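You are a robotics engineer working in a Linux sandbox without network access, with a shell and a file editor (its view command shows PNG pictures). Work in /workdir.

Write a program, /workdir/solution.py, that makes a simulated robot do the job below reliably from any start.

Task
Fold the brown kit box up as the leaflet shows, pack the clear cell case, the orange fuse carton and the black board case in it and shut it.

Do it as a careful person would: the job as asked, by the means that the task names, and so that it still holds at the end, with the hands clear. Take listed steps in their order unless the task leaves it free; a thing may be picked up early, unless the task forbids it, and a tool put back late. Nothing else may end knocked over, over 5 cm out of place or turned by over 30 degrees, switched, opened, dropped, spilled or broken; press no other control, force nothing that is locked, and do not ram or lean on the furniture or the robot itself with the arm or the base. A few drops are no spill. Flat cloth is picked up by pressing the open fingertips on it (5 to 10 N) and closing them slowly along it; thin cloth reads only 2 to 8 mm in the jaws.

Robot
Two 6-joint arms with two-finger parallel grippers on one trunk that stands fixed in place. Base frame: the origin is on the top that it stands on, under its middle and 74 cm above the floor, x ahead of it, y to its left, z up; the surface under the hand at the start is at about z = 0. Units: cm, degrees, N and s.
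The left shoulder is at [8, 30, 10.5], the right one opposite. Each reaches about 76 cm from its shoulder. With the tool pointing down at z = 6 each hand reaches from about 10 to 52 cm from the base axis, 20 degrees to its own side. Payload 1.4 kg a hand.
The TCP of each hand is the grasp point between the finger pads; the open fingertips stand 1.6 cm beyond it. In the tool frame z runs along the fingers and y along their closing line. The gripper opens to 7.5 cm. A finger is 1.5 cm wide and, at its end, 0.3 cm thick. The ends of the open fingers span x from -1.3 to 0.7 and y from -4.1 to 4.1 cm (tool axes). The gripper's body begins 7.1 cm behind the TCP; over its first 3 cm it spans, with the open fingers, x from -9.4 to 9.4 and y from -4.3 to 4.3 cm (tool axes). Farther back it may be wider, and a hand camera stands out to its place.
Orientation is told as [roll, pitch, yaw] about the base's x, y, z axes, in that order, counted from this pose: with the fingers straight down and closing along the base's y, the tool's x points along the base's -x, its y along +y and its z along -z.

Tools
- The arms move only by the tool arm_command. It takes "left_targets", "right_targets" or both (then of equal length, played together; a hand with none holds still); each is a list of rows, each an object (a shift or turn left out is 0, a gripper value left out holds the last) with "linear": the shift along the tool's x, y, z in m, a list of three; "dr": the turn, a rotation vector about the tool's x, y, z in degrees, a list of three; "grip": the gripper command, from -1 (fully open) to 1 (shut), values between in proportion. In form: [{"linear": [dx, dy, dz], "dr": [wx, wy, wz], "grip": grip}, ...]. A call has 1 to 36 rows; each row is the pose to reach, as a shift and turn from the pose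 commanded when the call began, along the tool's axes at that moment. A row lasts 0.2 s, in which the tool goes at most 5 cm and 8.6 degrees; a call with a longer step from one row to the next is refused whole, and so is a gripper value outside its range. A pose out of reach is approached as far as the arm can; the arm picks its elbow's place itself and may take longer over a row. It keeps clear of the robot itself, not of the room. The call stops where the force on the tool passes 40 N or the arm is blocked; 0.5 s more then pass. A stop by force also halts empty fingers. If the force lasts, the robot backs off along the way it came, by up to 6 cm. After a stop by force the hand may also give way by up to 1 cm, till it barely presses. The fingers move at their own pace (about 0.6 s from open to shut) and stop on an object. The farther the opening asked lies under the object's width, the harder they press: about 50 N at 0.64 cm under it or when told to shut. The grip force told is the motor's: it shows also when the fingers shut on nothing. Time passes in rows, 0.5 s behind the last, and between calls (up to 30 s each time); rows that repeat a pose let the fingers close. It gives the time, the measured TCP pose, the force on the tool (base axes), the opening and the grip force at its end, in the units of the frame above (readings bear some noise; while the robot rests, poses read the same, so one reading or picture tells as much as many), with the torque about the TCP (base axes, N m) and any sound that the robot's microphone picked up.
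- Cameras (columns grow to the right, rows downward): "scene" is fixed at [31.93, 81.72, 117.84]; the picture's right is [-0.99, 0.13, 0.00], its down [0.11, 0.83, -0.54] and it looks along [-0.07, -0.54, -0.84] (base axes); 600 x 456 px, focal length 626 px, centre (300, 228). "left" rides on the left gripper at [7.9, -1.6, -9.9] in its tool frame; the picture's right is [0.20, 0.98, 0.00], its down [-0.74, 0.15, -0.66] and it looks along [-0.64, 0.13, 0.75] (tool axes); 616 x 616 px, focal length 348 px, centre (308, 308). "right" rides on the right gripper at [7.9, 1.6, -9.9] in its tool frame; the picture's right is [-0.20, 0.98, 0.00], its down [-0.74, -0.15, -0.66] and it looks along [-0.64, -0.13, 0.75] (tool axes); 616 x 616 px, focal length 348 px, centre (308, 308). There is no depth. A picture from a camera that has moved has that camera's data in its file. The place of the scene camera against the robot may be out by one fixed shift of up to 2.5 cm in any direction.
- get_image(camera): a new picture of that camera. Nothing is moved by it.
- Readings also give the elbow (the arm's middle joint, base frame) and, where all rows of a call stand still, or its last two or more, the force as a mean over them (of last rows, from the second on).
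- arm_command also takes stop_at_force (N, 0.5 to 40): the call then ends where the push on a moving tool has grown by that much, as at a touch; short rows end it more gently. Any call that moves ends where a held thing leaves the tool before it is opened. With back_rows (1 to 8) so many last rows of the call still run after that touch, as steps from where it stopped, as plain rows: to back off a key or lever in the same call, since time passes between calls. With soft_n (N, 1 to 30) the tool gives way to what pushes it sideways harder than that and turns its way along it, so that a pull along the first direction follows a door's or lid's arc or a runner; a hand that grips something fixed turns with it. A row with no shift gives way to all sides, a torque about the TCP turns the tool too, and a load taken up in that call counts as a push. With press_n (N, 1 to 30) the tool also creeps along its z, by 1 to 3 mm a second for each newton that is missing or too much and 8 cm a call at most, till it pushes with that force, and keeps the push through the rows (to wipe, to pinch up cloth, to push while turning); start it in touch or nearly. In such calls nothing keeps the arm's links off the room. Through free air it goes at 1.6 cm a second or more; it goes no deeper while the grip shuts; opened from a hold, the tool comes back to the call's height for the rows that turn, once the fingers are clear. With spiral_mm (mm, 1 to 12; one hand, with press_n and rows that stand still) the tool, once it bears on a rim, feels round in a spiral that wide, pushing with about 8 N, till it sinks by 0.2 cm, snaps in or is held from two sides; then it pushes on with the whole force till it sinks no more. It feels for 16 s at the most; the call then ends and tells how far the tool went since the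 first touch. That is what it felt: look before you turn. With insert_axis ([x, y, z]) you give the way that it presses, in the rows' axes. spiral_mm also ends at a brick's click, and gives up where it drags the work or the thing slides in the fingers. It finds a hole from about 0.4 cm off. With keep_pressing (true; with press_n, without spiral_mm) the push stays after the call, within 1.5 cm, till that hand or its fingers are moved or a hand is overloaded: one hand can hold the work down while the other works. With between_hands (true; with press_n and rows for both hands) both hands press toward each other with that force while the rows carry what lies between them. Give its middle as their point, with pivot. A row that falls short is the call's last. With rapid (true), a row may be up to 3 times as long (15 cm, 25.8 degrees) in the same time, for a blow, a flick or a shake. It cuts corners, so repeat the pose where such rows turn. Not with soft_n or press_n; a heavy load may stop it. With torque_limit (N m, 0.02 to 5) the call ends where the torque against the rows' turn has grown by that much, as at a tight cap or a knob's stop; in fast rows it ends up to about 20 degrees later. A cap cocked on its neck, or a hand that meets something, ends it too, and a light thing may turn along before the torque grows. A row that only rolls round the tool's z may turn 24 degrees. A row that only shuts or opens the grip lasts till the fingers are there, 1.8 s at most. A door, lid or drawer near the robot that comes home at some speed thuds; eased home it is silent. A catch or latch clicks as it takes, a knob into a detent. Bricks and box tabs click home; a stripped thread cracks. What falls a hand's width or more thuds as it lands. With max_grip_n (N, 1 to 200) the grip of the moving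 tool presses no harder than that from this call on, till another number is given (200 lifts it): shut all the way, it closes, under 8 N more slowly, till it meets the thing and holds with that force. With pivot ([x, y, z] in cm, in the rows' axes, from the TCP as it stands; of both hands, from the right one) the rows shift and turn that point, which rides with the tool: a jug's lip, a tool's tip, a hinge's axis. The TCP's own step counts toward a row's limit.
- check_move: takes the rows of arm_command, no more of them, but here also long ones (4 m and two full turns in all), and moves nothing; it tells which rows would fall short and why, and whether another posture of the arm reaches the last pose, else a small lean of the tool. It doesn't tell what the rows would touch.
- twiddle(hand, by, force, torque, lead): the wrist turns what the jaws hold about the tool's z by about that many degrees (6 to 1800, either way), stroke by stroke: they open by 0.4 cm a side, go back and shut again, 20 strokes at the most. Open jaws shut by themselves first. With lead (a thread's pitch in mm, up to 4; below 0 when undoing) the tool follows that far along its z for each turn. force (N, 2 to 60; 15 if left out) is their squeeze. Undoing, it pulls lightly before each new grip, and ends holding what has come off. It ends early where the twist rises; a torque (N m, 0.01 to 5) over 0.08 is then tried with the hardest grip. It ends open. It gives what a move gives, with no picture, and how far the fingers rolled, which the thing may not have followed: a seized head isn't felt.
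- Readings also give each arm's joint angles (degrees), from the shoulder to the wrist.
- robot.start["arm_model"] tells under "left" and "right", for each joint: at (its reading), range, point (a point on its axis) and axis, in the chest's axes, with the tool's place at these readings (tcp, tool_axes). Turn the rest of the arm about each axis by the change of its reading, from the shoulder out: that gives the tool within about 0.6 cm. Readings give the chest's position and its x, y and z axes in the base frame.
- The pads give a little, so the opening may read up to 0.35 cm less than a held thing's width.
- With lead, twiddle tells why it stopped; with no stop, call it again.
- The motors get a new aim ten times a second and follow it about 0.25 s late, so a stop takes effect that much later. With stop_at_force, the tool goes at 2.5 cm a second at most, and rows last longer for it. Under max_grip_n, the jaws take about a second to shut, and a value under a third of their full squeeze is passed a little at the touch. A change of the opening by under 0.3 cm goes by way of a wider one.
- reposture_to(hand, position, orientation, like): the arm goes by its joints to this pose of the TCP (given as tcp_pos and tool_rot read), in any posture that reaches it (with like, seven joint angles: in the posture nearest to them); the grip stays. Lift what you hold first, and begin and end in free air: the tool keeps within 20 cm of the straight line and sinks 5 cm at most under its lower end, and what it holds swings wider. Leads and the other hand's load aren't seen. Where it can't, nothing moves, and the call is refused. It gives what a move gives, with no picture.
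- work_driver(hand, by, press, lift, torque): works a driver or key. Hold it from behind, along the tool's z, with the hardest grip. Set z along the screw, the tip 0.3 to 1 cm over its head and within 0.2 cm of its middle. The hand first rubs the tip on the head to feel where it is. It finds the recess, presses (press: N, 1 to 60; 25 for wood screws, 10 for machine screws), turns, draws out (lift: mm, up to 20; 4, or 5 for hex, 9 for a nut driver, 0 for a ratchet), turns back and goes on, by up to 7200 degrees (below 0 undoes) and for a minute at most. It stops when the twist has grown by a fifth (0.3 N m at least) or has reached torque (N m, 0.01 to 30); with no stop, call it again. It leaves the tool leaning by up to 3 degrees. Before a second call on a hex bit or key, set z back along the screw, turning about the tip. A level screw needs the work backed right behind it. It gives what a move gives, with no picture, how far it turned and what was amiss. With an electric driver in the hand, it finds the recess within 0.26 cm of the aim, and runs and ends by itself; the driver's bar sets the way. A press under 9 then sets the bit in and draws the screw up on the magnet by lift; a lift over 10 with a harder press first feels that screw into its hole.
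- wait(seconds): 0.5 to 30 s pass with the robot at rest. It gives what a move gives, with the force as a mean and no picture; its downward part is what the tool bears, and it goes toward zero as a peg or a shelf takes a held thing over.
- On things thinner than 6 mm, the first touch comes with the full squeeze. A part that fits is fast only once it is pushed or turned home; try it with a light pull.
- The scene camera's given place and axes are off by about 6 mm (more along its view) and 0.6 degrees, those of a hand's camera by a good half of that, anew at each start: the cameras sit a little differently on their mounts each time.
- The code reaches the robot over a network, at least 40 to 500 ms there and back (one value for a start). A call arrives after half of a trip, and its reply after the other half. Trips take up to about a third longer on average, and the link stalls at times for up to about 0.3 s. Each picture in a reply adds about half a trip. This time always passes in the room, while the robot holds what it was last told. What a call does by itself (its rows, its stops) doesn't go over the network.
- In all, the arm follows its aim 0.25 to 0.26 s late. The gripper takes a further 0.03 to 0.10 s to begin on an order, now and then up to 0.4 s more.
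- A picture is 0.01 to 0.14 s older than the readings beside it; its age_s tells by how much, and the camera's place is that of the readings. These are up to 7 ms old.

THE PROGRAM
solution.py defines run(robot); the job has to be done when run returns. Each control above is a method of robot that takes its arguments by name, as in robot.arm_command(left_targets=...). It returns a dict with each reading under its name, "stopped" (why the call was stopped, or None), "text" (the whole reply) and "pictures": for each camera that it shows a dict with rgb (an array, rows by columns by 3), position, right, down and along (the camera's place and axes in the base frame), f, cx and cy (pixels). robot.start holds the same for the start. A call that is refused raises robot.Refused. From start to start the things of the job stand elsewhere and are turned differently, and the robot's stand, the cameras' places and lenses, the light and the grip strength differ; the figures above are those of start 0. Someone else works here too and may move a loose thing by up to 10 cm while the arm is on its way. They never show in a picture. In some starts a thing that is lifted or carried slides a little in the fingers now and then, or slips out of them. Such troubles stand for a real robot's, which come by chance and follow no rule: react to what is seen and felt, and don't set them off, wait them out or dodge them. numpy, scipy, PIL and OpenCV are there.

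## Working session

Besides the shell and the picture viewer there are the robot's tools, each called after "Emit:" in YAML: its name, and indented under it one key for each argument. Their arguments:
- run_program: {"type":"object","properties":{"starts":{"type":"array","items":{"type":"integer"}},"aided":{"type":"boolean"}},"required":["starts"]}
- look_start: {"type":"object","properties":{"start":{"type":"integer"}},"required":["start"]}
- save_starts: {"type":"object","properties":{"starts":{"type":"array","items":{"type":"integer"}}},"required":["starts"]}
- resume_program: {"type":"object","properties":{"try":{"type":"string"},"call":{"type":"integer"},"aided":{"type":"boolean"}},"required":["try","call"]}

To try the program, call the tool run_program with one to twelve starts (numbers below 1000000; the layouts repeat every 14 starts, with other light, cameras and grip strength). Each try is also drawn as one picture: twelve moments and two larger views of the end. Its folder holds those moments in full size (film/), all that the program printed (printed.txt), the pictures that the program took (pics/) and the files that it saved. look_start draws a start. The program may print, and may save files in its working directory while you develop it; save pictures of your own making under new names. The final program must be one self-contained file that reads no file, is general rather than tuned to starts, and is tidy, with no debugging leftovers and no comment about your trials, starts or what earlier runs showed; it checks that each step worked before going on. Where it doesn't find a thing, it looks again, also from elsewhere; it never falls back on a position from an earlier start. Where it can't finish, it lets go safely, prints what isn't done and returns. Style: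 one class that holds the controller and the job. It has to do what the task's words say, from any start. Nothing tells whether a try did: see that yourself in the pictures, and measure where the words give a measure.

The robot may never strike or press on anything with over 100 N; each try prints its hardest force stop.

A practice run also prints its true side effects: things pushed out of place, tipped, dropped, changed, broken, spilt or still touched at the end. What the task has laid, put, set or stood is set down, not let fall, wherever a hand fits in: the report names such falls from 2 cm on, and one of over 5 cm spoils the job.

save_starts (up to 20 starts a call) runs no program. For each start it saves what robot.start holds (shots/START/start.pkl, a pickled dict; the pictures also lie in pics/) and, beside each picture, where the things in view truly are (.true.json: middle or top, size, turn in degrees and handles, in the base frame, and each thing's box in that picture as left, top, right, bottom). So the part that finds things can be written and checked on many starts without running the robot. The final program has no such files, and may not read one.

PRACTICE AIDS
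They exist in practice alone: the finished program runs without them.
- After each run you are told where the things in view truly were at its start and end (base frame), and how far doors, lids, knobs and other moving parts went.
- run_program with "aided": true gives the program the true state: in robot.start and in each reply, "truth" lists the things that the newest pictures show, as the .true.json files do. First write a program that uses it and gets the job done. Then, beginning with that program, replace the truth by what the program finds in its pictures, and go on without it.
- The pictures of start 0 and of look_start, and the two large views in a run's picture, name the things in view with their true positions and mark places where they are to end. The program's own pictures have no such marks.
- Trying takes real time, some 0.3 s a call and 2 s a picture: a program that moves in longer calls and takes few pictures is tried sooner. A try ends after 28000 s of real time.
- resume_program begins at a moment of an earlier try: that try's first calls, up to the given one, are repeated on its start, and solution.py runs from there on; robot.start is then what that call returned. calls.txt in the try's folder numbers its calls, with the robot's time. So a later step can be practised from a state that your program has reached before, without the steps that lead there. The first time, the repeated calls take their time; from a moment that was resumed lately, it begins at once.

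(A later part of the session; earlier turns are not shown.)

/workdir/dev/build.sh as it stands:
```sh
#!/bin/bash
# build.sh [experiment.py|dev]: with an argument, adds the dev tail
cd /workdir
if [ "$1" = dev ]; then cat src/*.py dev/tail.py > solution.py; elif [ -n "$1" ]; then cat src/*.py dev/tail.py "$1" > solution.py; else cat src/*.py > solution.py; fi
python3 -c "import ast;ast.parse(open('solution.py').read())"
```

```bash
cd /workdir; sed -i "s/^KEEP=/FORCED={'A':(15.8,15.2),'B':(26.1,34.3)}\nKEEP=/" dev/tail.py; bash dev/build.sh dev; cp solution.py /tmp/dry_sol.py; export OMP_NUM_THREADS=1; (FORCE=A timeout 500 python3 dev/sim.py 0 /tmp/dry_sol.py > /tmp/dry/out0.txt 2>&1 &  SPRING=1 timeout 500 python3 dev/sim.py 10 /tmp/dry_sol.py > /tmp/dry/out10.txt 2>&1; wait); for k in 0 10; do cat /tmp/dry/out$k.txt | cut -c1-300; sed -n '/STEP 14/,$p' /tmp/dry/$k/log.txt | grep -E "STEP|SAW|HIT|LET|CRASH|END|PLAN" | cut -c1-110; done
```

```text
shut: forced after swing
The box is folded, packed and shut.
#504 t879 STEP 14 left wing fold_wing cpu35 pics91
#517 t898 PLAN left wing [17.4 -0.4 29.8] 1.9 left [19.6 13.3  6.1] [ 0.1 -0.7 -0.7] 0 hold[19.3 -2.3  0.3][ 0
#550 t957 SAW LW 100/99±0.8 back 18/18±1.5 | back=18 LW=99
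#550 t957 STEP 15 right wing fold_wing cpu37 pics98
#566 t977 PLAN right wing [ 22.2  20.6 -40.1] 1.7 right [ 18.6 -13.3   6.1] [ 0.1  0.7 -0.7] 0 hold[18.3  2.3 
#598 t1030 SAW RW 101/100±1.0 back 13/13±0.5 | back=13 RW=100
#598 t1030 STEP 16 flap fold_wing cpu39 pics105
#613 t1054 PLAN flap [ 24.3  18.  -94.7] 1.0 right [26.7 -2.7  6. ] [-0.6  0.1 -0.8] 0 hold[15.6 -3.   0.3][ 0
#647 t1114 SAW flap 55/66±1.1 back 21/20±0.6 | back=20 flap=66
#647 t1114 STEP 17 lid raise_back cpu41 pics112
#661 t1138 PLAN lid [  24.1   12.  -103.6] 1.9 right [23.6 -2.4  8. ] [-0.3  0.3 -0.9] 0 hold[ 1.  -4.   0.3][
#681 t1177 SAW back 50/49±0.5 | back=49
#681 t1177 STEP 18 clear cell case pack cpu43 pics119
#682 t1177 PLAN pack [  24.1   12.  -103.7] 1.4 None
#699 t1205 STEP 19 orange fuse carton pack cpu50 pics123
#700 t1205 PLAN pack [  24.1   12.  -103.6] 1.2 None
#716 t1230 STEP 20 black board case pack cpu60 pics127
#734 t1256 PLAN pack [17.2  2.8 15.3] 0.3 None
#751 t1282 STEP 21 shut shut_lid cpu71 pics133
#771 t1311 PLAN shut [  20.8   12.9 -162.2] 1.1 left [16.8 -4.5 13.7] [ 0.   0.3 -1. ] -1 hold[-2.5  5.8  2.6]
#796 t1364 LET GO Trouble('forced after swing')
#813 t1397 SAW back 51/54±0.5 lid 37/34±0.7 flap 71/66±5.9 | back=54 lid=34
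#813 t1397 STEP 22 reopen reopen_lid cpu76 pics141
#841 t1439 PLAN reopen [24.   3.2 54.7] 2.0 left [-0.6  4.5 17.5] [ 0.  -0.2 -1. ] 0 hold[-2.5 -5.8  2.5][ 0.2
#877 t1506 SAW back 16/15±1.0 lid 13/14±1.3 flap 24/23±3.4 | back=15 lid=14 flap=23
#877 t1506 STEP 23 left wing fold_wing cpu80 pics150
#888 t1521 PLAN left wing [17.1 -0.  29.8] 2.0 left [19.6 13.3  6.1] [ 0.1 -0.7 -0.7] 0 hold[19.3 -2.3  0.3][ 
#922 t1580 SAW LW 99/100±0.8 back 19/20±1.3 | back=20
#922 t1580 STEP 24 right wing fold_wing cpu82 pics156
#937 t1601 PLAN right wing [ 22.4  20.4 -40.1] 1.7 right [ 18.6 -13.3   6.1] [ 0.1  0.7 -0.7] 0 hold[18.3 -0.2
#949 t1621     ! ['HIT left block -0.9'] [0.3, -0.8, 1.0] [-0.7, 0.8, 0.6]
#969 t1653 SAW RW 101/100±0.9 back 17/17±4.0 | back=17
#969 t1653 STEP 25 flap fold_wing cpu84 pics162
#983 t1677 PLAN flap [ 24.3  18.  -94.9] 1.3 right [26.7 -2.7  6. ] [-0.6  0.1 -0.8] 0 hold[15.6 -3.   0.3][ 0
#1017 t1737 SAW flap 63/67±1.3 back 14/13±1.3 | back=13 flap=67
#1017 t1737 STEP 26 lid raise_back cpu86 pics168
#1029 t1757 PLAN lid [  24.3   12.1 -104.5] 1.8 right [23.6 -2.4  8. ] [-0.3  0.3 -0.9] 0 hold[-2.5  5.8  2.6]
#1049 t1793 SAW back 46/44±1.1 | back=44
#1049 t1793 STEP 27 shut shut_lid cpu88 pics174
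#1063 t1815 PLAN shut [  21.2   13.  -161.9] 1.1 left [16.6 -4.5 13.1] [ 0.   0.3 -1. ] -1 hold[-2.5  5.8  2.6
#1106 t1899 SAW back 90/89±0.7 lid 85/92±1.5 flap 86/88±6.2 | back=89 lid=92 flap=88
#1112 t1910 SAW back 91/89±0.8 lid 82/84±0.8 flap 86/88±6.1 | lid=84
#1115 t1918 END cpu92 pics184 
The box is folded, packed and shut.
#451 t811 STEP 14 right wing fold_wing cpu29 pics81
#464 t830 PLAN right wing [ 17.1   0.2 -30.3] 2.0 right [ 18.6 -13.3   6.1] [ 0.1  0.7 -0.7] 0 hold[18.3  2.3 
#496 t881 SAW RW 102/102±0.9 back 19/19±1.2 | back=19 RW=102
#496 t881 STEP 15 left wing fold_wing cpu31 pics88
#510 t896 PLAN left wing [16.1  0.2 30.2] 1.8 left [18.6 13.3  6.1] [ 0.1 -0.7 -0.7] 0 hold[18.3 -2.3  0.3][ 0
#543 t956 SAW LW 99/98±1.0 back 16/16±0.8 | back=16 LW=98
#543 t956 STEP 16 flap fold_wing cpu33 pics95
#560 t981 PLAN flap [ 24.  -18.   95.2] 1.5 left [26.7  0.3  6. ] [-0.6  0.1 -0.8] 0 hold[14.1  0.   0.3][ 0.6
#592 t1032 SAW flap 63/63±1.4 back 12/12±0.5 | back=12 flap=63
#592 t1032 STEP 17 lid raise_back cpu36 pics102
#605 t1051 PLAN lid [ 24.  -11.8 104.2] 1.3 left [23.6  2.4  8. ] [-0.3 -0.3 -0.9] 0 hold[1.  4.  0.3][ 0.4 -0
#625 t1091 SAW back 46/47±0.3 | back=47
#625 t1091 STEP 18 clear cell case pack cpu38 pics109
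#643 t1119 PLAN pack [19.3 -4.1 -7.9] 1.2 None
#659 t1143 STEP 19 orange fuse carton pack cpu41 pics115
#674 t1163 PLAN pack [ 18.9 -11.1  60.1] 1.2 None
#693 t1192 STEP 20 black board case pack cpu44 pics122
#707 t1207 PLAN pack [20.1  2.9 14.9] 1.2 None
#727 t1241 STEP 21 shut shut_lid cpu47 pics129
#745 t1263 PLAN shut [ 20.9 -13.  161.8] 1.2 right [16.8  4.5 13.7] [ 0.  -0.3 -1. ] 1 hold[-2.5 -5.8  2.5][ 0
#753 t1282     ! ['HIT right body -3.0'] [-1.0, -0.1, -0.7] [-0.2, -0.2, -0.2]
#789 t1357 SAW back 53/53±1.4 lid 54/54±1.5 flap 72/71±1.9 | back=53 lid=54 flap=71
#794 t1365 SAW back 54/54±0.7 lid 55/54±0.9 flap 74/75±2.7 | flap=75
#794 t1365 STEP 22 reopen reopen_lid cpu50 pics138
#812 t1390 PLAN reopen [ 23.9  -2.9 -55.3] 1.8 right [-0.6 -4.5 17.5] [ 0.   0.2 -1. ] 0 hold[-2.5  5.8  2.6][
#847 t1453 SAW back 11/11±1.0 lid 15/14±1.3 flap 23/24±4.9 | back=11 lid=14 flap=24
#847 t1453 STEP 23 right wing fold_wing cpu53 pics145
#847 t1453 STEP 24 left wing fold_wing cpu53 pics145
#847 t1453 STEP 25 flap fold_wing cpu53 pics145
#865 t1479 PLAN flap [ 24.  -18.3  94.6] 1.3 left [26.7  3.3  6. ] [-0.6  0.1 -0.8] 0 hold[14.1  3.   0.3][ 0.
#897 t1532 SAW flap 68/62±1.2 back 16/16±1.4 | back=16 flap=62
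#897 t1532 STEP 26 lid raise_back cpu56 pics151
#897 t1532 STEP 27 shut shut_lid cpu56 pics151
#913 t1556 PLAN shut [ 28.3  -4.7 179.7] 0.1 right [18.7  4.5 10.1] [ 0.  -0.3 -1. ] 1 hold[-2.5 -5.8  2.5][ 0
#954 t1633 SAW back 89/89±0.6 lid 96/91±5.9 flap 86/86±6.2 | back=89 lid=91 flap=86
#963 t1648 SAW back 88/87±0.5 lid 97/95±4.5 flap 86/86±6.2 | back=87 lid=95
#965 t1652 END cpu65 pics162 
```

```bash
cd /workdir; grep -B4 -A3 "HIT" /tmp/dry/0/log.txt /tmp/dry/10/log.txt | cut -c1-170; grep -n -B12 -A6 "HIT" dev/sim.py dev/dry.py | cut -c1-260 | head -60; sed -n '/def room/,/def call/p;/def route/,/def let_go/p' src/10_motion.py
```

```text
/tmp/dry/0/log.txt-#945 t1611   take r [ 18.9 -12.9   6.1] e[0.3 0.3 0. ] F[-1.  0.  1.] w0.0 | 
/tmp/dry/0/log.txt-#946 t1614   under r [ 18.6 -10.1   1.2] e[0.  0.4 0. ] F[-1.  0.  1.] w0.0 | 
/tmp/dry/0/log.txt-#947 t1615   down r [ 18.6 -10.6   0.1] e[-0.  -0.1 -0.5] F[-1.  0.  1.] w0.0 | 
/tmp/dry/0/log.txt-#948 t1617   fold_wing l [17.9 -0.5  2.8] e[ 0.  -0.3 -0.5] F[ 1. -0.  1.] w0.0 | 
/tmp/dry/0/log.txt:#949 t1621     ! ['HIT left block -0.9'] [0.3, -0.8, 1.0] [-0.7, 0.8, 0.6]
/tmp/dry/0/log.txt-#949 t1621   fold_wing l [15.9 -0.1 -6.5] e[-2.4  0.1 -6.8] F[ 1. -0.  1.] w0.0 | 
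/tmp/dry/0/log.txt-#961 t1633   sweep f12 r [18.8 -6.7 -1.4] e[ 0.5  0.6 -2.5] F[-1.  0.  1.] w0.0 | 
/tmp/dry/0/log.txt-#963 t1643   back r [18.4 -8.5  7.3] e[ 0.1 -0.   0.6] F[-1.  0.  1.] w0.0 | 
--
/tmp/dry/10/log.txt-#745 t1263 PLAN shut [ 20.9 -13.  161.8] 1.2 right [16.8  4.5 13.7] [ 0.  -0.3 -1. ] 1 hold[-2.5 -5.8  2.5][ 0.   0.6 -0.8] hold[7.3 4.6 2. ][-0.3  0.
/tmp/dry/10/log.txt-#750 t1274   see left True 109 1 d [ 0.  -0.   0.1] err [ 0.   0.3 -0.1] 
/tmp/dry/10/log.txt-#751 t1275   take l [-2.2 -5.6  3. ] e[ 0.3  0.2 -0.5] F[ 1.  0. -1.] w0.0 | 
/tmp/dry/10/log.txt-#752 t1277   take l [-1.1 -8.7 -2.7] e[ 1.4 -2.9 -5.2] F[ 1.  0. -1.] w0.0 | 
/tmp/dry/10/log.txt:#753 t1282     ! ['HIT right body -3.0'] [-1.0, -0.1, -0.7] [-0.2, -0.2, -0.2]
/tmp/dry/10/log.txt-#756 t1284   see right True 173 0 d [-0.  -0.   0.1] err [ 0.   0.3 -0. ] 
/tmp/dry/10/log.txt-#757 t1285   take r [16.8  4.5 13.5] e[-0.1  0.  -0.2] F[ 0.  0. -0.] w6.8 | 
/tmp/dry/10/log.txt-#758 t1286   behind r [16.4  4.5  8.7] e[ 0.1 -0.   0. ] F[ 0.  0. -0.] w6.8 | 
dev/sim.py-62-    def arm_command(s,**kw):
dev/sim.py-63-        W=s.W; W.readings=s.o; s.o['text']=''
dev/sim.py-64-        for h in HANDS:
dev/sim.py-65-            rows=kw.get(h+'_targets')
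dev/sim.py-66-            if not rows: continue
dev/sim.py-67-            assert len(rows)<=36
dev/sim.py-68-            p=np.array(s.o[h+'_tcp_pos']); R=Rotation.from_euler('xyz',s.o[h+'_tool_rot'],degrees=True).as_matrix()@DOWN
dev/sim.py-69-            L=np.array([[0,0,0]]+[r['linear'] for r in rows])*100; assert np.linalg.norm(np.diff(L,axis=0),axis=1).max()<5,'step'
dev/sim.py-70-            A=Rotation.from_rotvec([[0,0,0]]+[r['dr'] for r in rows],degrees=True); assert (A[:-1].inv()*A[1:]).magnitude().max()<np.radians(8.6),'turn'
dev/sim.py-71-            q=joint_angles(h,p+L[1:]@R.T,R@A[1:].as_matrix())[0]+W.errors[h][:6]; B=balls(h,q,0.); o=OTHER[h]
dev/sim.py-72-            g={'arms':gaps(balls(h,q-W.errors[h][:6],0.),BULK,balls(o,W.read_angles(o),0.),BULK).min()-.8,'body':W.body_room(h,B).min(),'block':min(((B[:,4:]@n.T-d).max(-1)-BALLS[4:,4]).min() for n,d in W.blocks)}
dev/sim.py-73-            for k,v in g.items():
dev/sim.py:74:                if v<-.8: s.o['text']+=f'HIT {h} {k} {v:.1f}\n'
dev/sim.py-75-            w=(1-rows[-1]['grip'])*3.75; n=len(rows)
dev/sim.py-76-            s.o[h+'_tcp_pos']=list(p+R@L[-1]); s.o[h+'_tool_rot']=list(Rotation.from_matrix(R@A[-1].as_matrix()@DOWN).as_euler('xyz',degrees=True))
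dev/sim.py-77-            now=W.here(h); flat=W.is_flat()
dev/sim.py-78-            if h in s.held and (w>s.cmd[h]+.1 or s.held[h][2]==-1 and now.tip[2]>4 or s.held[h][0]=='box' and flat and now.tip[2]>-.3): del s.held[h]
dev/sim.py-79-            if h not in s.held:
dev/sim.py-80-                def grip(pose): R,t=frame_of(pose); return Way(R.T@(now.tip-t),R.T@now.axes)
dev/sim.py-81-                if s.sliding==h and (now.tip[2]<-.3 if flat else w<.1): s.held[h]='box',grip(W.pose),0
dev/sim.py-82-                elif s.dragging:
dev/sim.py-83-                    for name,pose in W.items.items():
dev/sim.py-84-                        if np.abs(grip(pose).tip[:2]).max()<3 and now.tip[2]<ITEMS[name].size[2]+.3: s.held[h]=name,grip(pose),-1
dev/sim.py-85-                elif w<.1<s.cmd[h]:
dev/sim.py-86-                    for name,pose in W.items.items():
dev/sim.py-87-                        g=grip(pose)
dev/sim.py-88-                        if abs(g.tip[0])<3.3 and abs(g.tip[1])<1.8 and g.tip[2]<2: s.held[h]=name,g._replace(tip=g.tip*vec(1,0,1)),g.tip[2]; s.o['text']+=f'grasp at {g.tip}\n'
dev/sim.py-89-            if h in s.held:
dev/sim.py-90-                name,g,_=s.held[h]
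dev/sim.py-91-                if name=='box':
dev/sim.py-92-                    new=pose_held(now,g); gap=W.table_room(box_points((0,0,0),W.folds),new[None],W.obstacles('box')*vec(1,1,0) if not W.lies_in_box('clear cell case') else [],9)[0]
dev/sim.py:93:                    if gap<-.5: s.o['text']+=f'HIT box {gap:.1f} at {new}\n'
dev/sim.py-94-                    for m in ITEMS:
dev/sim.py-95-                        if W.lies_in_box(m): r=W.in_box(W.items[m]); R,t=frame_of(new); W.items[m]=R@(r*vec(1,1,0))+t+(r[2]+new[2])*Z
dev/sim.py-96-                    W.pose=new
dev/sim.py-97-                else: W.items[name]=pose_held(now,g)
dev/sim.py-98-            s.cmd[h]=w; has=h in s.held and s.held[h][0]!='box' and s.held[h][2]!=-1; s.o[h+'_gripper_width']=ITEMS[s.held[h][0]].size[1]-.2 if has else w; s.o[h+'_gripper_force']=25*has
dev/sim.py-99-        if kw.get('max_grip_n')==200 and 70<W.folds['left front ear'] and 6<W.folds['front']<70: s.o['text']+='heard: click, click'
    def room(self, hand, q, width, points=None):
        """Least gap of an arm to the table, the trunk, its own base, the fixed things and some points."""
        middle, radius = balls(hand, q, width), BALLS[:, 4]
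        body, own = self.body_room(hand, middle), slice(WRIST, -4)
        gap = np.minimum(body, (middle[..., own, 2] - radius[own]).min(-1))
        for normals, offsets in self.blocks:
            gap = np.minimum(gap, ((middle[..., 4:, :] @ normals.T - offsets).max(-1) - radius[4:]).min(-1))
        if points is not None and len(points):
            gap = np.minimum(gap, gaps(middle[..., WRIST:, :], radius[WRIST:], points, np.zeros(len(points))))
        return gap

    @staticmethod
    def body_room(hand, middle):
        radius, height = BALLS[:, 4], middle[..., 2]
        trunk = np.hypot(middle[..., 0] - .3 + .33 * np.clip(height - 10, 0, 50), middle[..., 1]) - radius
        base = np.minimum(gaps(middle[..., WRIST + 1:, :], radius[WRIST + 1:], middle[..., :5, :], radius[:5]),
                          gaps(middle[..., WRIST + 1:, :], radius[WRIST + 1:], FEET, np.full(len(FEET), 4.3)))
        shoulder = np.linalg.norm(middle - vec(6, -30 * SIDE[hand], 9.5), axis=-1) - BULK - 6.5
        return np.minimum(np.minimum(trunk - np.interp(height, (4.5, 12.5), (6, 2.5)), shoulder).min(-1), base - .5)

    def rate(self, hand, rows, points=None):
        """How much room (cm) the rows leave, and the arm's balls at them, both as it stands and as it is led."""
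        q, reach = self.angles(hand, rows.tip, rows.axes)
        led = q + self.strain(hand, q, rows)
        true = q + self.errors[hand][:6]
        margin = np.minimum(within_limits(led), within_limits(q)) / 3
        stiff = (np.minimum(q[..., 2], led[..., 2]) - 25) / 3
        led_balls = balls(hand, led, rows.width)
        ahead = np.linalg.norm(links(hand, led)[0][..., 5, :] - links(hand, q)[0][..., 5, :], axis=-1)
        room = np.min([margin, stiff, reach * 5, 14 - ahead, self.room(hand, true, rows.width, points),
                       self.body_room(hand, led_balls)], 0)
        return room, np.stack([balls(hand, true, rows.width), led_balls])

    def arms_apart(self, hand, q, width):
        other = OTHER[hand]
        others = balls(other, np.array([self.wanted[other], self.sent[other]]), self.aim[other].width).reshape(-1, 3)
        return gaps(balls(hand, q, width), BULK, others, np.tile(BULK, 2)) - .5

    def free_room(self, hand, q, width, points):
        """The room that an arm has in free air, also from the other arm."""
        true = q + self.errors[hand][:6]
        return np.min([self.room(hand, true, width, points), balls(hand, true, width)[:, -2:, 2].min(1) - 2,
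                       self.arms_apart(hand, q, width)], 0)

    def obstacles(self, but=None, box_pose=None):
        """Points on the standing parts of the box and on the things to pack."""
        points = [item_points(name, pose) for name, pose in self.items.items() if name != but]
        if but != 'box':
            points.append(box_points(self.pose if box_pose is None else box_pose, self.folds))
        points = np.vstack([np.zeros((0, 3))] + points)
        return points[points[:, 2] > .8]

    # ------------------------------------------------------------ moving
    def call(self, control, **arguments):
    def route(self, hand, goal, width):
        """Joint angles that lead to the goal through free air, or None."""
        points, start = self.obstacles(), self.wanted[hand]

        def line(a, b):
            return np.linspace(a, b, int(np.abs((b - a) * SWING).max() / 2.5) + 2)[1:]

        def free_part(q):
            near = np.min([ends[k] - .3 + np.abs((q - end) * SWING).max(1) / 15 for k, end in enumerate((start, goal))], 0)
            return np.argmin(np.r_[self.free_room(hand, q, width, points) > np.minimum(1.5, near), False])

        def grow(tree, toward):
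            nearest = min(tree, key=lambda branch: np.abs((branch[-1] - toward) * SWING).sum())
            q = line(nearest[-1], toward)
            count = free_part(q)
            count = count if count == len(q) else count - 2
            if count > 0:
                tree.append(nearest + [q[count - 1]])
            return count == len(q)

        if within_limits(goal) < 0:
            return None
        ends, trees = self.free_room(hand, np.array([start, goal]), width, points), ([[start]], [[goal]])
        met = grow(trees[0], goal)
        for attempt in range(1500):
            if met:
                break
            first, second = trees[attempt % 2], trees[1 - attempt % 2]
            toward = first[self.random.integers(len(first))][-1] + self.random.normal(size=6) * 12 / SWING - vec(0, 8, 0, 0, 0, 0)
            grow(first, np.clip(toward, LIMITS[0] + vec(5, 35, 25, 5, 20, 3), LIMITS[1] - vec(5, 5, 15, 3, 20, 3)))
            met = grow(second, first[-1][-1])
        if not met:
            return None
        corners, path = trees[0][-1] + trees[1][-1][::-1], [start]
        while len(corners) > 1:
            reach = next((k for k in range(len(corners) - 1, 1, -1)
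                          if free_part(line(corners[0], corners[k])) == len(line(corners[0], corners[k]))), 1)
            path.extend(line(corners[0], corners[reach]))
            corners = corners[reach:]
        return np.array(path[1:])

    def travel(self, hand, way):
        """Takes a hand to a pose in the robot's frame by any free route."""
        goal = self.angles(hand, way.tip, way.axes)[0]
        q = self.route(hand, goal, max(way.width, self.aim[hand].width))
        if q is None:
            raise Trouble(f'the {hand} arm has no free way')
        self.aim[hand], q = eased(way), q[::-2][::-1]
        self.send({hand: np.c_[self.lead(hand, q), np.full(len(q), way.width)]})

    def settle(self, hand):
        """Gives the arm its place anew in so many words, for all other moves only count from the last."""
        q = self.wanted[hand] + np.where(self.wanted[hand] > LIMITS.mean(0), -2, 2)
        p, R = links(hand, q)
        angles = Rotation.from_matrix(R[5] @ DOWN).as_euler('xyz', degrees=True)
        self.call(self.robot.reposture_to, hand=hand, position=p[5].tolist(), orientation=angles.tolist(),
                  like=np.insert(q, 2, 0).tolist())
        self.sent[hand] = self.wanted[hand] = q
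        self.aim[hand] = self.way_at(hand, q, self.aim[hand].width)
        self.unsettled.discard(hand)

    def park(self, hand, needed=None):
        """Folds an arm up over its base, turned away from the places that are needed."""
        def room(q):
        def room(q):
            return min(gaps(balls(hand, q, OPEN)[2:], BULK[2:], needed, np.full(len(needed), 5.)), self.room(hand, q, OPEN), 3)
            return min(gaps(balls(hand, q, OPEN)[2:], BULK[2:], needed, np.full(len(needed), 5.)), self.room(hand, q, OPEN), 3)


        q = PARKED if needed is None else max((PARKED + vec(turn, 0, 0, 0, 0, 0) for turn in (0, -30, 30, -60, -90)), key=room)
        q = PARKED if needed is None else max((PARKED + vec(turn, 0, 0, 0, 0, 0) for turn in (0, -30, 30, -60, -90)), key=room)
        if np.abs(self.wanted[hand] - q).max() > 5:
        if np.abs(self.wanted[hand] - q).max() > 5:
            self.travel(hand, self.way_at(hand, q, self.aim[hand].width))
            self.travel(hand, self.way_at(hand, q, self.aim[hand].width))
        if hand in self.unsettled:
        if hand in self.unsettled:
            self.settle(hand)
            self.settle(hand)


    def make_way(self, hand, rows):
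    def make_way(self, hand, rows):
        """Parks the other arm where it leaves a hand room for some ways (stacked)."""
        """Parks the other arm where it leaves a hand room for some ways (stacked)."""
        self.park(OTHER[hand], self.rate(hand, rows)[1][0, :, 5:].reshape(-1, 3))
        self.park(OTHER[hand], self.rate(hand, rows)[1][0, :, 5:].reshape(-1, 3))


    def park_both(self):
    def park_both(self):
        with suppress(Trouble):
        with suppress(Trouble):
            self.park(HANDS[0])
            self.park(HANDS[0])
        for hand in HANDS[::-1]:
        for hand in HANDS[::-1]:
            self.park(hand)
            self.park(hand)


    def let_go(self):
    def let_go(self):
        """Has both hands ease off, open where they hold something, and lift clear."""
        for hand in HANDS:
            now, width = eased(self.aim[hand]), self.readings[hand + '_gripper_width']
            if self.readings[hand + '_gripper_force'] > 3 and width > .1:
                now = now._replace(width=min(width + 1.2, OPEN))
            with suppress(Trouble):
                self.move({hand: [now] * 2}, 1.)
        for hand in sorted(HANDS, key=lambda hand: -self.aim[hand].tip[2]):
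            with suppress(Trouble):
                self.rise(hand, max(7, min(self.aim[hand].tip[2] + 3, 13)))
```

```bash
cd /workdir; cp solution.py /tmp/solution_081.py; rm -rf /tmp/src_081; cp -r src /tmp/src_081; df -h /workdir | tail -1
```

```text
/dev/vda        252G  4.8G   77G   6% /
```

Emit:
run_program:
  starts: [126,131,128,129,130,132,134,135,136,137,138,139]
  aided: true

```text
start 126: the program ran to its end; ended at 3488 s after 1821 calls; force stops 0; side effects: none; picture: runs/081_start126/film.png
truly, at the start (base frame, cm): brown kit box middle [15.8, 15.2, 0.2], turned -101.0 degrees; brown kit box inside top [16.0, 15.1, 0.3], turned -101.0 degrees; orange fuse carton middle [34.7, 31.0, 1.4], turned -146.0 degrees; black board case middle [9.0, -10.8, 1.1], turned -166.0 degrees; brown kit box left lid wing middle [34.0, 22.0, 0.2], turned to 0.0 degrees (shut 90.0, open 0.0); brown kit box left back ear middle [26.1, 24.5, 0.2], turned to 0.0 degrees (shut 90.0, open 0.0); brown kit box lid flap middle [39.1, 10.7, 0.2], turned to 0.0 degrees (shut 90.0, open 0.0); brown kit box lid middle [31.8, 12.1, 0.2], turned to -0.0 degrees (shut 90.0, open 0.0); brown kit box left side middle [18.0, 26.1, 0.2], turned to 0.0 degrees (shut 90.0, open 0.0); brown kit box back wall middle [24.1, 13.6, 0.2], turned to -0.0 degrees (shut 90.0, open 0.0); leaflet middle [49.3, -5.3, 13.3], turned -136.0 degrees; brown kit box left front ear middle [9.6, 27.7, 0.2], turned to 0.0 degrees (shut 90.0, open 0.0); brown kit box right back ear middle [21.9, 2.7, 0.2], turned to 0.0 degrees (shut 90.0, open 0.0); brown kit box front wall middle [7.6, 16.8, 0.2], turned to -0.0 degrees (shut 90.0, open 0.0); brown kit box right side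 middle [13.7, 4.3, 0.2], turned to 0.0 degrees (shut 90.0, open 0.0); brown kit box wall top middle [5.4, 17.2, 0.2], turned to -0.0 degrees (shut 90.0, open 0.0)
truly, at the end (base frame, cm): brown kit box inside top [22.7, 12.7, 0.3], turned 107.0 degrees; brown kit box right side middle [20.2, 21.5, 2.1], turned to 89.6 degrees (shut 90.0, open 0.0); brown kit box wall top middle [28.7, 14.5, 4.1], turned to 79.6 degrees (shut 90.0, open 0.0); brown kit box lid middle [22.2, 12.6, 3.8], turned to 95.0 degrees (shut 90.0, open 0.0); brown kit box inner wall middle [28.3, 14.4, 2.3], turned to 99.2 degrees (shut 90.0, open 0.0); brown kit box lid flap middle [27.9, 14.3, 2.1], turned to 84.4 degrees (shut 90.0, open 0.0); brown kit box front wall middle [29.0, 14.6, 2.1], turned to 89.3 degrees (shut 90.0, open 0.0); brown kit box back wall middle [16.6, 10.9, 2.1], turned to 86.9 degrees (shut 90.0, open 0.0); brown kit box left lid wing middle [24.8, 4.6, 2.4], turned to 102.2 degrees (shut 90.0, open 0.0); brown kit box left side middle [25.5, 4.0, 2.1], turned to 90.0 degrees (shut 90.0, open 0.0); leaflet middle [49.3, -5.3, 13.3], turned -136.0 degrees
truly, parts that move: brown kit box left lid wing turns from 90 (shut) to 0 (open) degrees: 0 at the start, 0 to 172 on the way, 102.2 at the end; brown kit box left back ear turns from 90 (shut) to 0 (open) degrees: 0 at the start, -59.2 to 158 on the way, 89.3 at the end; brown kit box lid flap turns from 90 (shut) to 0 (open) degrees: 0 at the start, 0 to 121.3 on the way, 84.4 at the end; brown kit box lid turns from 90 (shut) to 0 (open) degrees: -0 at the start, -3.4 to 95 on the way, 95 at the end; brown kit box left side turns from 90 (shut) to 0 (open) degrees: 0 at the start, 0 to 154.8 on the way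, 90 at the end; brown kit box back wall turns from 90 (shut) to 0 (open) degrees: -0 at the start, -0.3 to 90.7 on the way, 86.9 at the end; brown kit box left front ear turns from 90 (shut) to 0 (open) degrees: 0 at the start, -59.2 to 154.7 on the way, 89.5 at the end; brown kit box right back ear turns from 90 (shut) to 0 (open) degrees: 0 at the start, -28.4 to 151.5 on the way, 89.3 at the end
black board case: the arms have no room
shut: forced after swing
shut: the wings do not go in
shut: the flap does not go in
The box is folded, packed and shut.

start 131: the program ran to its end; ended at 2314 s after 1347 calls; force stops 0; side effects: none; picture: runs/081_start131/film.png
truly, at the start (base frame, cm): brown kit box middle [26.1, 34.3, 0.2], turned -131.0 degrees; clear cell case middle [52.6, 41.5, 1.2], turned 121.0 degrees; brown kit box inside top [26.2, 34.2, 0.3], turned -131.0 degrees; orange fuse carton middle [35.0, 49.9, 1.4], turned -114.0 degrees; black board case middle [12.5, 16.4, 1.1], turned -89.0 degrees; brown kit box left front ear middle [26.9, 48.3, 0.2], turned to 0.0 degrees (shut 90.0, open 0.0); brown kit box inner wall middle [16.3, 42.8, 0.2], turned to 0.0 degrees (shut 90.0, open 0.0); brown kit box wall top middle [18.0, 41.3, 0.2], turned to -0.0 degrees (shut 90.0, open 0.0); brown kit box front wall middle [19.7, 39.8, 0.2], turned to -0.0 degrees (shut 90.0, open 0.0); brown kit box left side middle [33.3, 42.7, 0.2], turned to 0.0 degrees (shut 90.0, open 0.0); brown kit box right front ear middle [12.4, 31.5, 0.2], turned to 0.0 degrees (shut 90.0, open 0.0); brown kit box left back ear middle [39.6, 37.3, 0.2], turned to 0.0 degrees (shut 90.0, open 0.0); brown kit box back wall middle [32.4, 28.9, 0.2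], turned to -0.0 degrees (shut 90.0, open 0.0); brown kit box right side middle [18.8, 25.9, 0.2], turned to 0.0 degrees (shut 90.0, open 0.0); leaflet middle [61.0, 9.6, 13.3], turned -133.0 degrees; brown kit box right lid wing middle [31.9, 15.9, 0.2], turned to 0.0 degrees (shut 90.0, open 0.0)
truly, at the end (base frame, cm): brown kit box middle [26.2, 3.8, 0.2], turned 89.0 degrees; brown kit box inside top [26.0, 3.8, 0.3], turned 89.0 degrees; brown kit box right side middle [26.3, 12.9, 2.1], turned to 90.6 degrees (shut 90.0, open 0.0); brown kit box right lid wing middle [25.7, 12.2, 2.3], turned to 100.8 degrees (shut 90.0, open 0.0); brown kit box right back ear middle [20.2, 10.7, 2.1], turned to 89.3 degrees (shut 90.0, open 0.0); brown kit box left side middle [26.1, -5.4, 2.1], turned to 89.7 degrees (shut 90.0, open 0.0); brown kit box lid middle [25.5, 3.8, 3.7], turned to 95.9 degrees (shut 90.0, open 0.0); brown kit box back wall middle [19.7, 3.8, 2.1], turned to 87.0 degrees (shut 90.0, open 0.0); brown kit box wall top middle [32.3, 3.7, 4.1], turned to 82.3 degrees (shut 90.0, open 0.0); brown kit box inner wall middle [31.9, 3.7, 2.2], turned to 96.6 degrees (shut 90.0, open 0.0); brown kit box lid flap middle [31.5, 3.7, 1.9], turned to 83.5 degrees (shut 90.0, open 0.0); brown kit box front wall middle [32.6, 3.7, 2.1], turned to 89.3 degrees (shut 90.0, open 0.0)
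truly, parts that move: brown kit box left front ear turns from 90 (shut) to 0 (open) degrees: 0 at the start, -60.9 to 162.9 on the way, 89.5 at the end; brown kit box inner wall turns from 90 (shut) to 0 (open) degrees: 0 at the start, 0 to 112.8 on the way, 96.6 at the end; brown kit box wall top turns from 90 (shut) to 0 (open) degrees: -0 at the start, -0 to 95.7 on the way, 82.3 at the end; brown kit box front wall turns from 90 (shut) to 0 (open) degrees: -0 at the start, -0.1 to 90.8 on the way, 89.3 at the end; brown kit box left side turns from 90 (shut) to 0 (open) degrees: 0 at the start, 0 to 155.4 on the way, 89.7 at the end; brown kit box right front ear turns from 90 (shut) to 0 (open) degrees: 0 at the start, -68.6 to 161 on the way, 89.5 at the end; brown kit box left back ear turns from 90 (shut) to 0 (open) degrees: 0 at the start, -60.8 to 152.7 on the way, 89.3 at the end; brown kit box back wall turns from 90 (shut) to 0 (open) degrees: -0 at the start, -0.4 to 90.7 on the way, 87 at the end
right wing: stopped in row 1 (right hand): the arm was blocked (hand on something outside); the commanded pose is now the measured one
shut: forced after fold
shut: a pose was out of reach
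shut: a move was refused (row 1 steps farther than a row can; nothing moved)
The box is folded, packed and shut.

start 128: the program ran to its end; ended at 1685 s after 920 calls; force stops 0; side effects: none; picture: runs/081_start128/film.png
truly, at the start (base frame, cm): brown kit box middle [24.5, 33.3, 0.2], turned 157.0 degrees; clear cell case middle [32.3, 50.7, 1.2], turned -12.0 degrees; brown kit box inside top [24.4, 33.1, 0.3], turned 157.0 degrees; orange fuse carton middle [47.8, 35.0, 1.4], turned 147.0 degrees; black board case middle [0.5, 17.8, 1.1], turned -95.0 degrees; brown kit box left side middle [34.7, 28.9, 0.2], turned to 0.0 degrees (shut 90.0, open 0.0); brown kit box left front ear middle [38.1, 36.7, 0.2], turned to 0.0 degrees (shut 90.0, open 0.0); brown kit box left back ear middle [31.4, 21.3, 0.2], turned to 0.0 degrees (shut 90.0, open 0.0); brown kit box front wall middle [27.8, 41.0, 0.2], turned to -0.0 degrees (shut 90.0, open 0.0); brown kit box wall top middle [28.7, 43.1, 0.2], turned to -0.0 degrees (shut 90.0, open 0.0); brown kit box inner wall middle [29.6, 45.1, 0.2], turned to 0.0 degrees (shut 90.0, open 0.0); brown kit box back wall middle [21.2, 25.6, 0.2], turned to -0.0 degrees (shut 90.0, open 0.0); brown kit box left lid wing middle [27.3, 14.1, 0.2], turned to 0.0 degrees (shut 90.0, open 0.0); brown kit box lid middle [18.1, 18.4, 0.2], turned to -0.0 degrees (shut 90.0, open 0.0); leaflet middle [55.9, 4.2, 13.3], turned -139.0 degrees; brown kit box right side middle [14.3, 37.6, 0.2], turned to 0.0 degrees (shut 90.0, open 0.0)
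truly, at the end (base frame, cm): brown kit box middle [23.3, 12.8, 0.2], turned 108.0 degrees; brown kit box inside top [23.1, 12.7, 0.3], turned 108.0 degrees; brown kit box right lid wing middle [20.3, 20.6, 2.5], turned to 101.5 degrees (shut 90.0, open 0.0); brown kit box right side middle [20.5, 21.5, 2.1], turned to 89.7 degrees (shut 90.0, open 0.0); brown kit box right front ear middle [27.0, 21.1, 2.1], turned to 89.5 degrees (shut 90.0, open 0.0); brown kit box right back ear middle [15.4, 17.5, 2.1], turned to 89.3 degrees (shut 90.0, open 0.0); brown kit box wall top middle [29.1, 14.6, 4.1], turned to 81.2 degrees (shut 90.0, open 0.0); brown kit box lid middle [22.6, 12.6, 3.9], turned to 94.1 degrees (shut 90.0, open 0.0); brown kit box lid flap middle [28.3, 14.4, 2.3], turned to 85.3 degrees (shut 90.0, open 0.0); brown kit box inner wall middle [28.7, 14.5, 2.2], turned to 97.7 degrees (shut 90.0, open 0.0); brown kit box front wall middle [29.4, 14.7, 2.1], turned to 89.3 degrees (shut 90.0, open 0.0); brown kit box back wall middle [17.1, 10.8, 2.1], turned to 86.9 degrees (shut 90.0, open 0.0); brown kit box left side middle [26.1, 4.1, 2.1], turned to 89.7 degrees (shut 90.0, open 0.0)
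truly, parts that move: brown kit box left side turns from 90 (shut) to 0 (open) degrees: 0 at the start, 0 to 158.4 on the way, 89.7 at the end; brown kit box left front ear turns from 90 (shut) to 0 (open) degrees: 0 at the start, -71.6 to 162.1 on the way, 89.5 at the end; brown kit box left back ear turns from 90 (shut) to 0 (open) degrees: 0 at the start, -71.6 to 159 on the way, 89.3 at the end; brown kit box front wall turns from 90 (shut) to 0 (open) degrees: -0 at the start, -0.1 to 90.7 on the way, 89.3 at the end; brown kit box wall top turns from 90 (shut) to 0 (open) degrees: -0 at the start, -0 to 95.5 on the way, 81.2 at the end; brown kit box inner wall turns from 90 (shut) to 0 (open) degrees: 0 at the start, 0 to 113.3 on the way, 97.7 at the end; brown kit box back wall turns from 90 (shut) to 0 (open) degrees: -0 at the start, -0.5 to 90.8 on the way, 86.9 at the end; brown kit box left lid wing turns from 90 (shut) to 0 (open) degrees: 0 at the start, 0 to 172 on the way, 101.5 at the end
The box is folded, packed and shut.

start 129: the program ran to its end; ended at 1971 s after 1048 calls; force stops 1, the hardest at 40 N; side effects: none; picture: runs/081_start129/film.png
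truly, at the start (base frame, cm): brown kit box middle [35.4, 33.8, 0.2], turned 170.0 degrees; clear cell case middle [37.1, 55.7, 1.2], turned 108.0 degrees; brown kit box inside top [35.4, 33.6, 0.3], turned 170.0 degrees; orange fuse carton middle [55.7, 49.0, 1.4], turned 1.0 degrees; black board case middle [11.8, 4.4, 1.1], turned 128.0 degrees; brown kit box right front ear middle [26.0, 44.1, 0.2], turned to 0.0 degrees (shut 90.0, open 0.0); brown kit box inner wall middle [37.7, 46.5, 0.2], turned to 0.0 degrees (shut 90.0, open 0.0); brown kit box wall top middle [37.3, 44.3, 0.2], turned to -0.0 degrees (shut 90.0, open 0.0); brown kit box front wall middle [36.9, 42.0, 0.2], turned to -0.0 degrees (shut 90.0, open 0.0); brown kit box right side middle [24.5, 35.7, 0.2], turned to 0.0 degrees (shut 90.0, open 0.0); leaflet middle [49.4, -1.8, 13.3], turned -125.0 degrees; brown kit box right back ear middle [23.0, 27.6, 0.2], turned to 0.0 degrees (shut 90.0, open 0.0); brown kit box left front ear middle [47.8, 40.1, 0.2], turned to 0.0 degrees (shut 90.0, open 0.0); brown kit box back wall middle [33.9, 25.5, 0.2], turned to -0.0 degrees (shut 90.0, open 0.0); brown kit box left side middle [46.3, 31.8, 0.2], turned to 0.0 degrees (shut 90.0, open 0.0); brown kit box right lid wing middle [22.5, 19.4, 0.2], turned to 0.0 degrees (shut 90.0, open 0.0)
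truly, at the end (base frame, cm): brown kit box middle [16.3, -6.5, 0.2], turned -31.0 degrees; clear cell case middle [11.0, -2.2, 1.5], turned 149.0 degrees; brown kit box inside top [16.4, -6.3, 0.3], turned -31.0 degrees; orange fuse carton middle [15.9, -6.0, 1.7], turned -32.0 degrees; black board case middle [24.8, -14.7, 1.1], turned 149.0 degrees; brown kit box lid flap middle [25.4, 8.8, 12.0], turned to 63.8 degrees (shut 90.0, open 0.0); brown kit box left lid wing middle [15.7, 9.0, 7.9], turned to 102.3 degrees (shut 90.0, open 0.0); brown kit box right front ear middle [18.9, -15.1, 2.1], turned to 89.5 degrees (shut 90.0, open 0.0); brown kit box lid middle [23.3, 5.4, 6.7], turned to -0.4 degrees (shut 90.0, open 0.0); brown kit box wall top middle [13.1, -11.7, 4.1], turned to 82.9 degrees (shut 90.0, open 0.0); brown kit box right side middle [24.1, -11.2, 2.1], turned to 90.0 degrees (shut 90.0, open 0.0); brown kit box front wall middle [13.0, -12.0, 2.1], turned to 89.3 degrees (shut 90.0, open 0.0); brown kit box inner wall middle [13.3, -11.4, 2.2], turned to 96.0 degrees (shut 90.0, open 0.0); brown kit box left back ear middle [13.5, 2.3, 2.0], turned to 87.9 degrees (shut 90.0, open 0.0); brown kit box back wall middle [20.3, 0.3, 1.5], turned to 41.7 degrees (shut 90.0, open 0.0); brown kit box left side middle [8.5, -1.8, 2.1], turned to 91.9 degrees (shut 90.0, open 0.0)
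truly, parts that move: brown kit box right front ear turns from 90 (shut) to 0 (open) degrees: 0 at the start, -64.3 to 161.9 on the way, 89.5 at the end; brown kit box inner wall turns from 90 (shut) to 0 (open) degrees: 0 at the start, 0 to 112 on the way, 96 at the end; brown kit box wall top turns from 90 (shut) to 0 (open) degrees: -0 at the start, -0 to 94.6 on the way, 82.9 at the end; brown kit box front wall turns from 90 (shut) to 0 (open) degrees: -0 at the start, -0.1 to 90.7 on the way, 89.3 at the end; brown kit box right side turns from 90 (shut) to 0 (open) degrees: 0 at the start, 0 to 156.4 on the way, 90 at the end; brown kit box right back ear turns from 90 (shut) to 0 (open) degrees: 0 at the start, -64.3 to 158.2 on the way, 91.1 at the end; brown kit box left front ear turns from 90 (shut) to 0 (open) degrees: 0 at the start, -16.9 to 147.9 on the way, 89.5 at the end; brown kit box back wall turns from 90 (shut) to 0 (open) degrees: -0 at the start, -0.4 to 90.7 on the way, 41.7 at the end
black board case: no hand can carry the black board case
orange fuse carton: stopped in row 6 (left hand): the force on the tool passed its limit at 40 N (the readings are from after the stop); the commanded pose is now the measured one
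black board case: no hand can carry the black board case
black board case: the black board case is not where it was
black board case: no hand can carry the black board case
black board case: the jaws have not got the black board case
black board case: the box is not where it was
black board case: the box is not where it was
black board case: the box is not where it was
black board case: the box is not where it was
Not done: the step "black board case" and those after it, because it did not succeed in 8 tries.

start 130: the program ran to its end; ended at 1814 s after 972 calls; force stops 0; side effects: none; picture: runs/081_start130/film.png
truly, at the start (base frame, cm): brown kit box middle [25.3, 29.6, 0.2], turned -141.0 degrees; clear cell case middle [28.8, 53.1, 1.2], turned -65.0 degrees; brown kit box inside top [25.4, 29.4, 0.3], turned -141.0 degrees; orange fuse carton middle [52.2, 42.6, 1.4], turned 10.0 degrees; black board case middle [19.8, 2.6, 1.1], turned 98.0 degrees; brown kit box inner wall middle [17.1, 39.6, 0.2], turned to 0.0 degrees (shut 90.0, open 0.0); brown kit box wall top middle [18.5, 37.8, 0.2], turned to -0.0 degrees (shut 90.0, open 0.0); brown kit box left front ear middle [28.5, 43.2, 0.2], turned to 0.0 degrees (shut 90.0, open 0.0); brown kit box front wall middle [20.0, 36.1, 0.2], turned to -0.0 degrees (shut 90.0, open 0.0); brown kit box left side middle [33.9, 36.6, 0.2], turned to 0.0 degrees (shut 90.0, open 0.0); brown kit box right front ear middle [11.3, 29.1, 0.2], turned to 0.0 degrees (shut 90.0, open 0.0); brown kit box right side middle [16.7, 22.5, 0.2], turned to 0.0 degrees (shut 90.0, open 0.0); brown kit box left back ear middle [39.1, 30.2, 0.2], turned to 0.0 degrees (shut 90.0, open 0.0); brown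 kit box right lid wing middle [27.9, 10.4, 0.2], turned to 0.0 degrees (shut 90.0, open 0.0); brown kit box back wall middle [30.6, 23.1, 0.2], turned to -0.0 degrees (shut 90.0, open 0.0); brown kit box lid flap middle [40.3, 11.3, 0.2], turned to 0.0 degrees (shut 90.0, open 0.0)
truly, at the end (base frame, cm): brown kit box middle [24.9, 2.1, 0.2], turned 90.0 degrees; brown kit box right lid wing middle [24.5, 10.6, 2.6], turned to 101.6 degrees (shut 90.0, open 0.0); brown kit box right side middle [25.0, 11.3, 2.1], turned to 90.1 degrees (shut 90.0, open 0.0); brown kit box right back ear middle [18.9, 9.1, 2.1], turned to 89.3 degrees (shut 90.0, open 0.0); brown kit box left side middle [24.9, -7.0, 2.1], turned to 89.7 degrees (shut 90.0, open 0.0); brown kit box lid middle [24.2, 2.2, 4.0], turned to 93.5 degrees (shut 90.0, open 0.0); brown kit box wall top middle [31.0, 2.1, 4.1], turned to 80.6 degrees (shut 90.0, open 0.0); brown kit box back wall middle [18.4, 2.2, 2.1], turned to 86.8 degrees (shut 90.0, open 0.0); brown kit box lid flap middle [30.2, 2.1, 2.5], turned to 85.8 degrees (shut 90.0, open 0.0); brown kit box inner wall middle [30.6, 2.1, 2.3], turned to 98.3 degrees (shut 90.0, open 0.0); brown kit box front wall middle [31.4, 2.1, 2.1], turned to 89.3 degrees (shut 90.0, open 0.0)
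truly, parts that move: brown kit box inner wall turns from 90 (shut) to 0 (open) degrees: 0 at the start, 0 to 111.3 on the way, 98.3 at the end; brown kit box wall top turns from 90 (shut) to 0 (open) degrees: -0 at the start, -0 to 95.6 on the way, 80.6 at the end; brown kit box left front ear turns from 90 (shut) to 0 (open) degrees: 0 at the start, -30.4 to 155.4 on the way, 89.5 at the end; brown kit box front wall turns from 90 (shut) to 0 (open) degrees: -0 at the start, -0.1 to 90.7 on the way, 89.3 at the end; brown kit box left side turns from 90 (shut) to 0 (open) degrees: 0 at the start, 0 to 147 on the way, 89.7 at the end; brown kit box right front ear turns from 90 (shut) to 0 (open) degrees: 0 at the start, -68.7 to 156 on the way, 89.5 at the end; brown kit box right side turns from 90 (shut) to 0 (open) degrees: 0 at the start, 0 to 158.3 on the way, 90.1 at the end; brown kit box left back ear turns from 90 (shut) to 0 (open) degrees: 0 at the start, -30.3 to 154.8 on the way, 89.2 at the end
left side: stopped in row 1 (left hand): the arm was blocked; the commanded pose is now the measured one
left side: a pose was out of reach
left side: a pose was out of reach
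left side: a pose was out of reach
The box is folded, packed and shut.

start 132: the program ran to its end; ended at 1918 s after 976 calls; force stops 0; side effects: none; picture: runs/081_start132/film.png
truly, at the start (base frame, cm): brown kit box middle [28.8, 31.4, 0.2], turned -137.0 degrees; clear cell case middle [54.3, 50.1, 1.2], turned -45.0 degrees; brown kit box inside top [28.9, 31.3, 0.3], turned -137.0 degrees; orange fuse carton middle [33.9, 54.2, 1.4], turned -21.0 degrees; black board case middle [9.5, 17.4, 1.1], turned -45.0 degrees; brown kit box inner wall middle [20.0, 40.9, 0.2], turned to 0.0 degrees (shut 90.0, open 0.0); brown kit box wall top middle [21.5, 39.2, 0.2], turned to -0.0 degrees (shut 90.0, open 0.0); brown kit box left front ear middle [31.1, 45.2, 0.2], turned to 0.0 degrees (shut 90.0, open 0.0); brown kit box front wall middle [23.1, 37.6, 0.2], turned to -0.0 degrees (shut 90.0, open 0.0); brown kit box right front ear middle [14.9, 30.1, 0.2], turned to 0.0 degrees (shut 90.0, open 0.0); brown kit box left side middle [36.9, 39.0, 0.2], turned to 0.0 degrees (shut 90.0, open 0.0); brown kit box right side middle [20.6, 23.9, 0.2], turned to 0.0 degrees (shut 90.0, open 0.0); leaflet middle [53.1, -4.0, 13.3], turned -133.0 degrees; brown kit box left back ear middle [42.5, 32.9, 0.2], turned to 0.0 degrees (shut 90.0, open 0.0); brown kit box back wall middle [34.5, 25.3, 0.2], turned to -0.0 degrees (shut 90.0, open 0.0); brown kit box right back ear middle [26.3, 17.8, 0.2], turned to 0.0 degrees (shut 90.0, open 0.0)
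truly, at the end (base frame, cm): brown kit box middle [24.4, 11.2, 0.2], turned 166.0 degrees; clear cell case middle [54.3, 50.1, 1.2], turned -45.0 degrees; brown kit box inside top [24.3, 11.0, 0.3], turned 166.0 degrees; orange fuse carton middle [33.9, 54.2, 1.4], turned -21.0 degrees; black board case middle [44.7, 55.4, 1.1], turned -57.0 degrees; brown kit box wall top middle [25.9, 17.1, 4.1], turned to 85.1 degrees (shut 90.0, open 0.0); brown kit box lid flap middle [18.6, -11.5, 2.7], turned to 12.7 degrees (shut 90.0, open 0.0); brown kit box front wall middle [26.0, 17.4, 2.1], turned to 89.2 degrees (shut 90.0, open 0.0); brown kit box inner wall middle [25.8, 16.7, 2.2], turned to 93.8 degrees (shut 90.0, open 0.0); brown kit box right side middle [15.5, 13.4, 2.1], turned to 90.7 degrees (shut 90.0, open 0.0); brown kit box left lid wing middle [28.5, -6.6, 2.9], turned to 102.3 degrees (shut 90.0, open 0.0); brown kit box right back ear middle [16.2, 7.0, 2.1], turned to 90.4 degrees (shut 90.0, open 0.0); brown kit box lid middle [20.4, -4.4, 1.5], turned to -2.3 degrees (shut 90.0, open 0.0); brown kit box left side middle [33.3, 8.9, 2.1], turned to 89.5 degrees (shut 90.0, open 0.0); brown kit box right lid wing middle [12.3, -2.5, 2.9], turned to 102.5 degrees (shut 90.0, open 0.0); brown kit box left back ear middle [29.6, 3.6, 2.1], turned to 89.2 degrees (shut 90.0, open 0.0)
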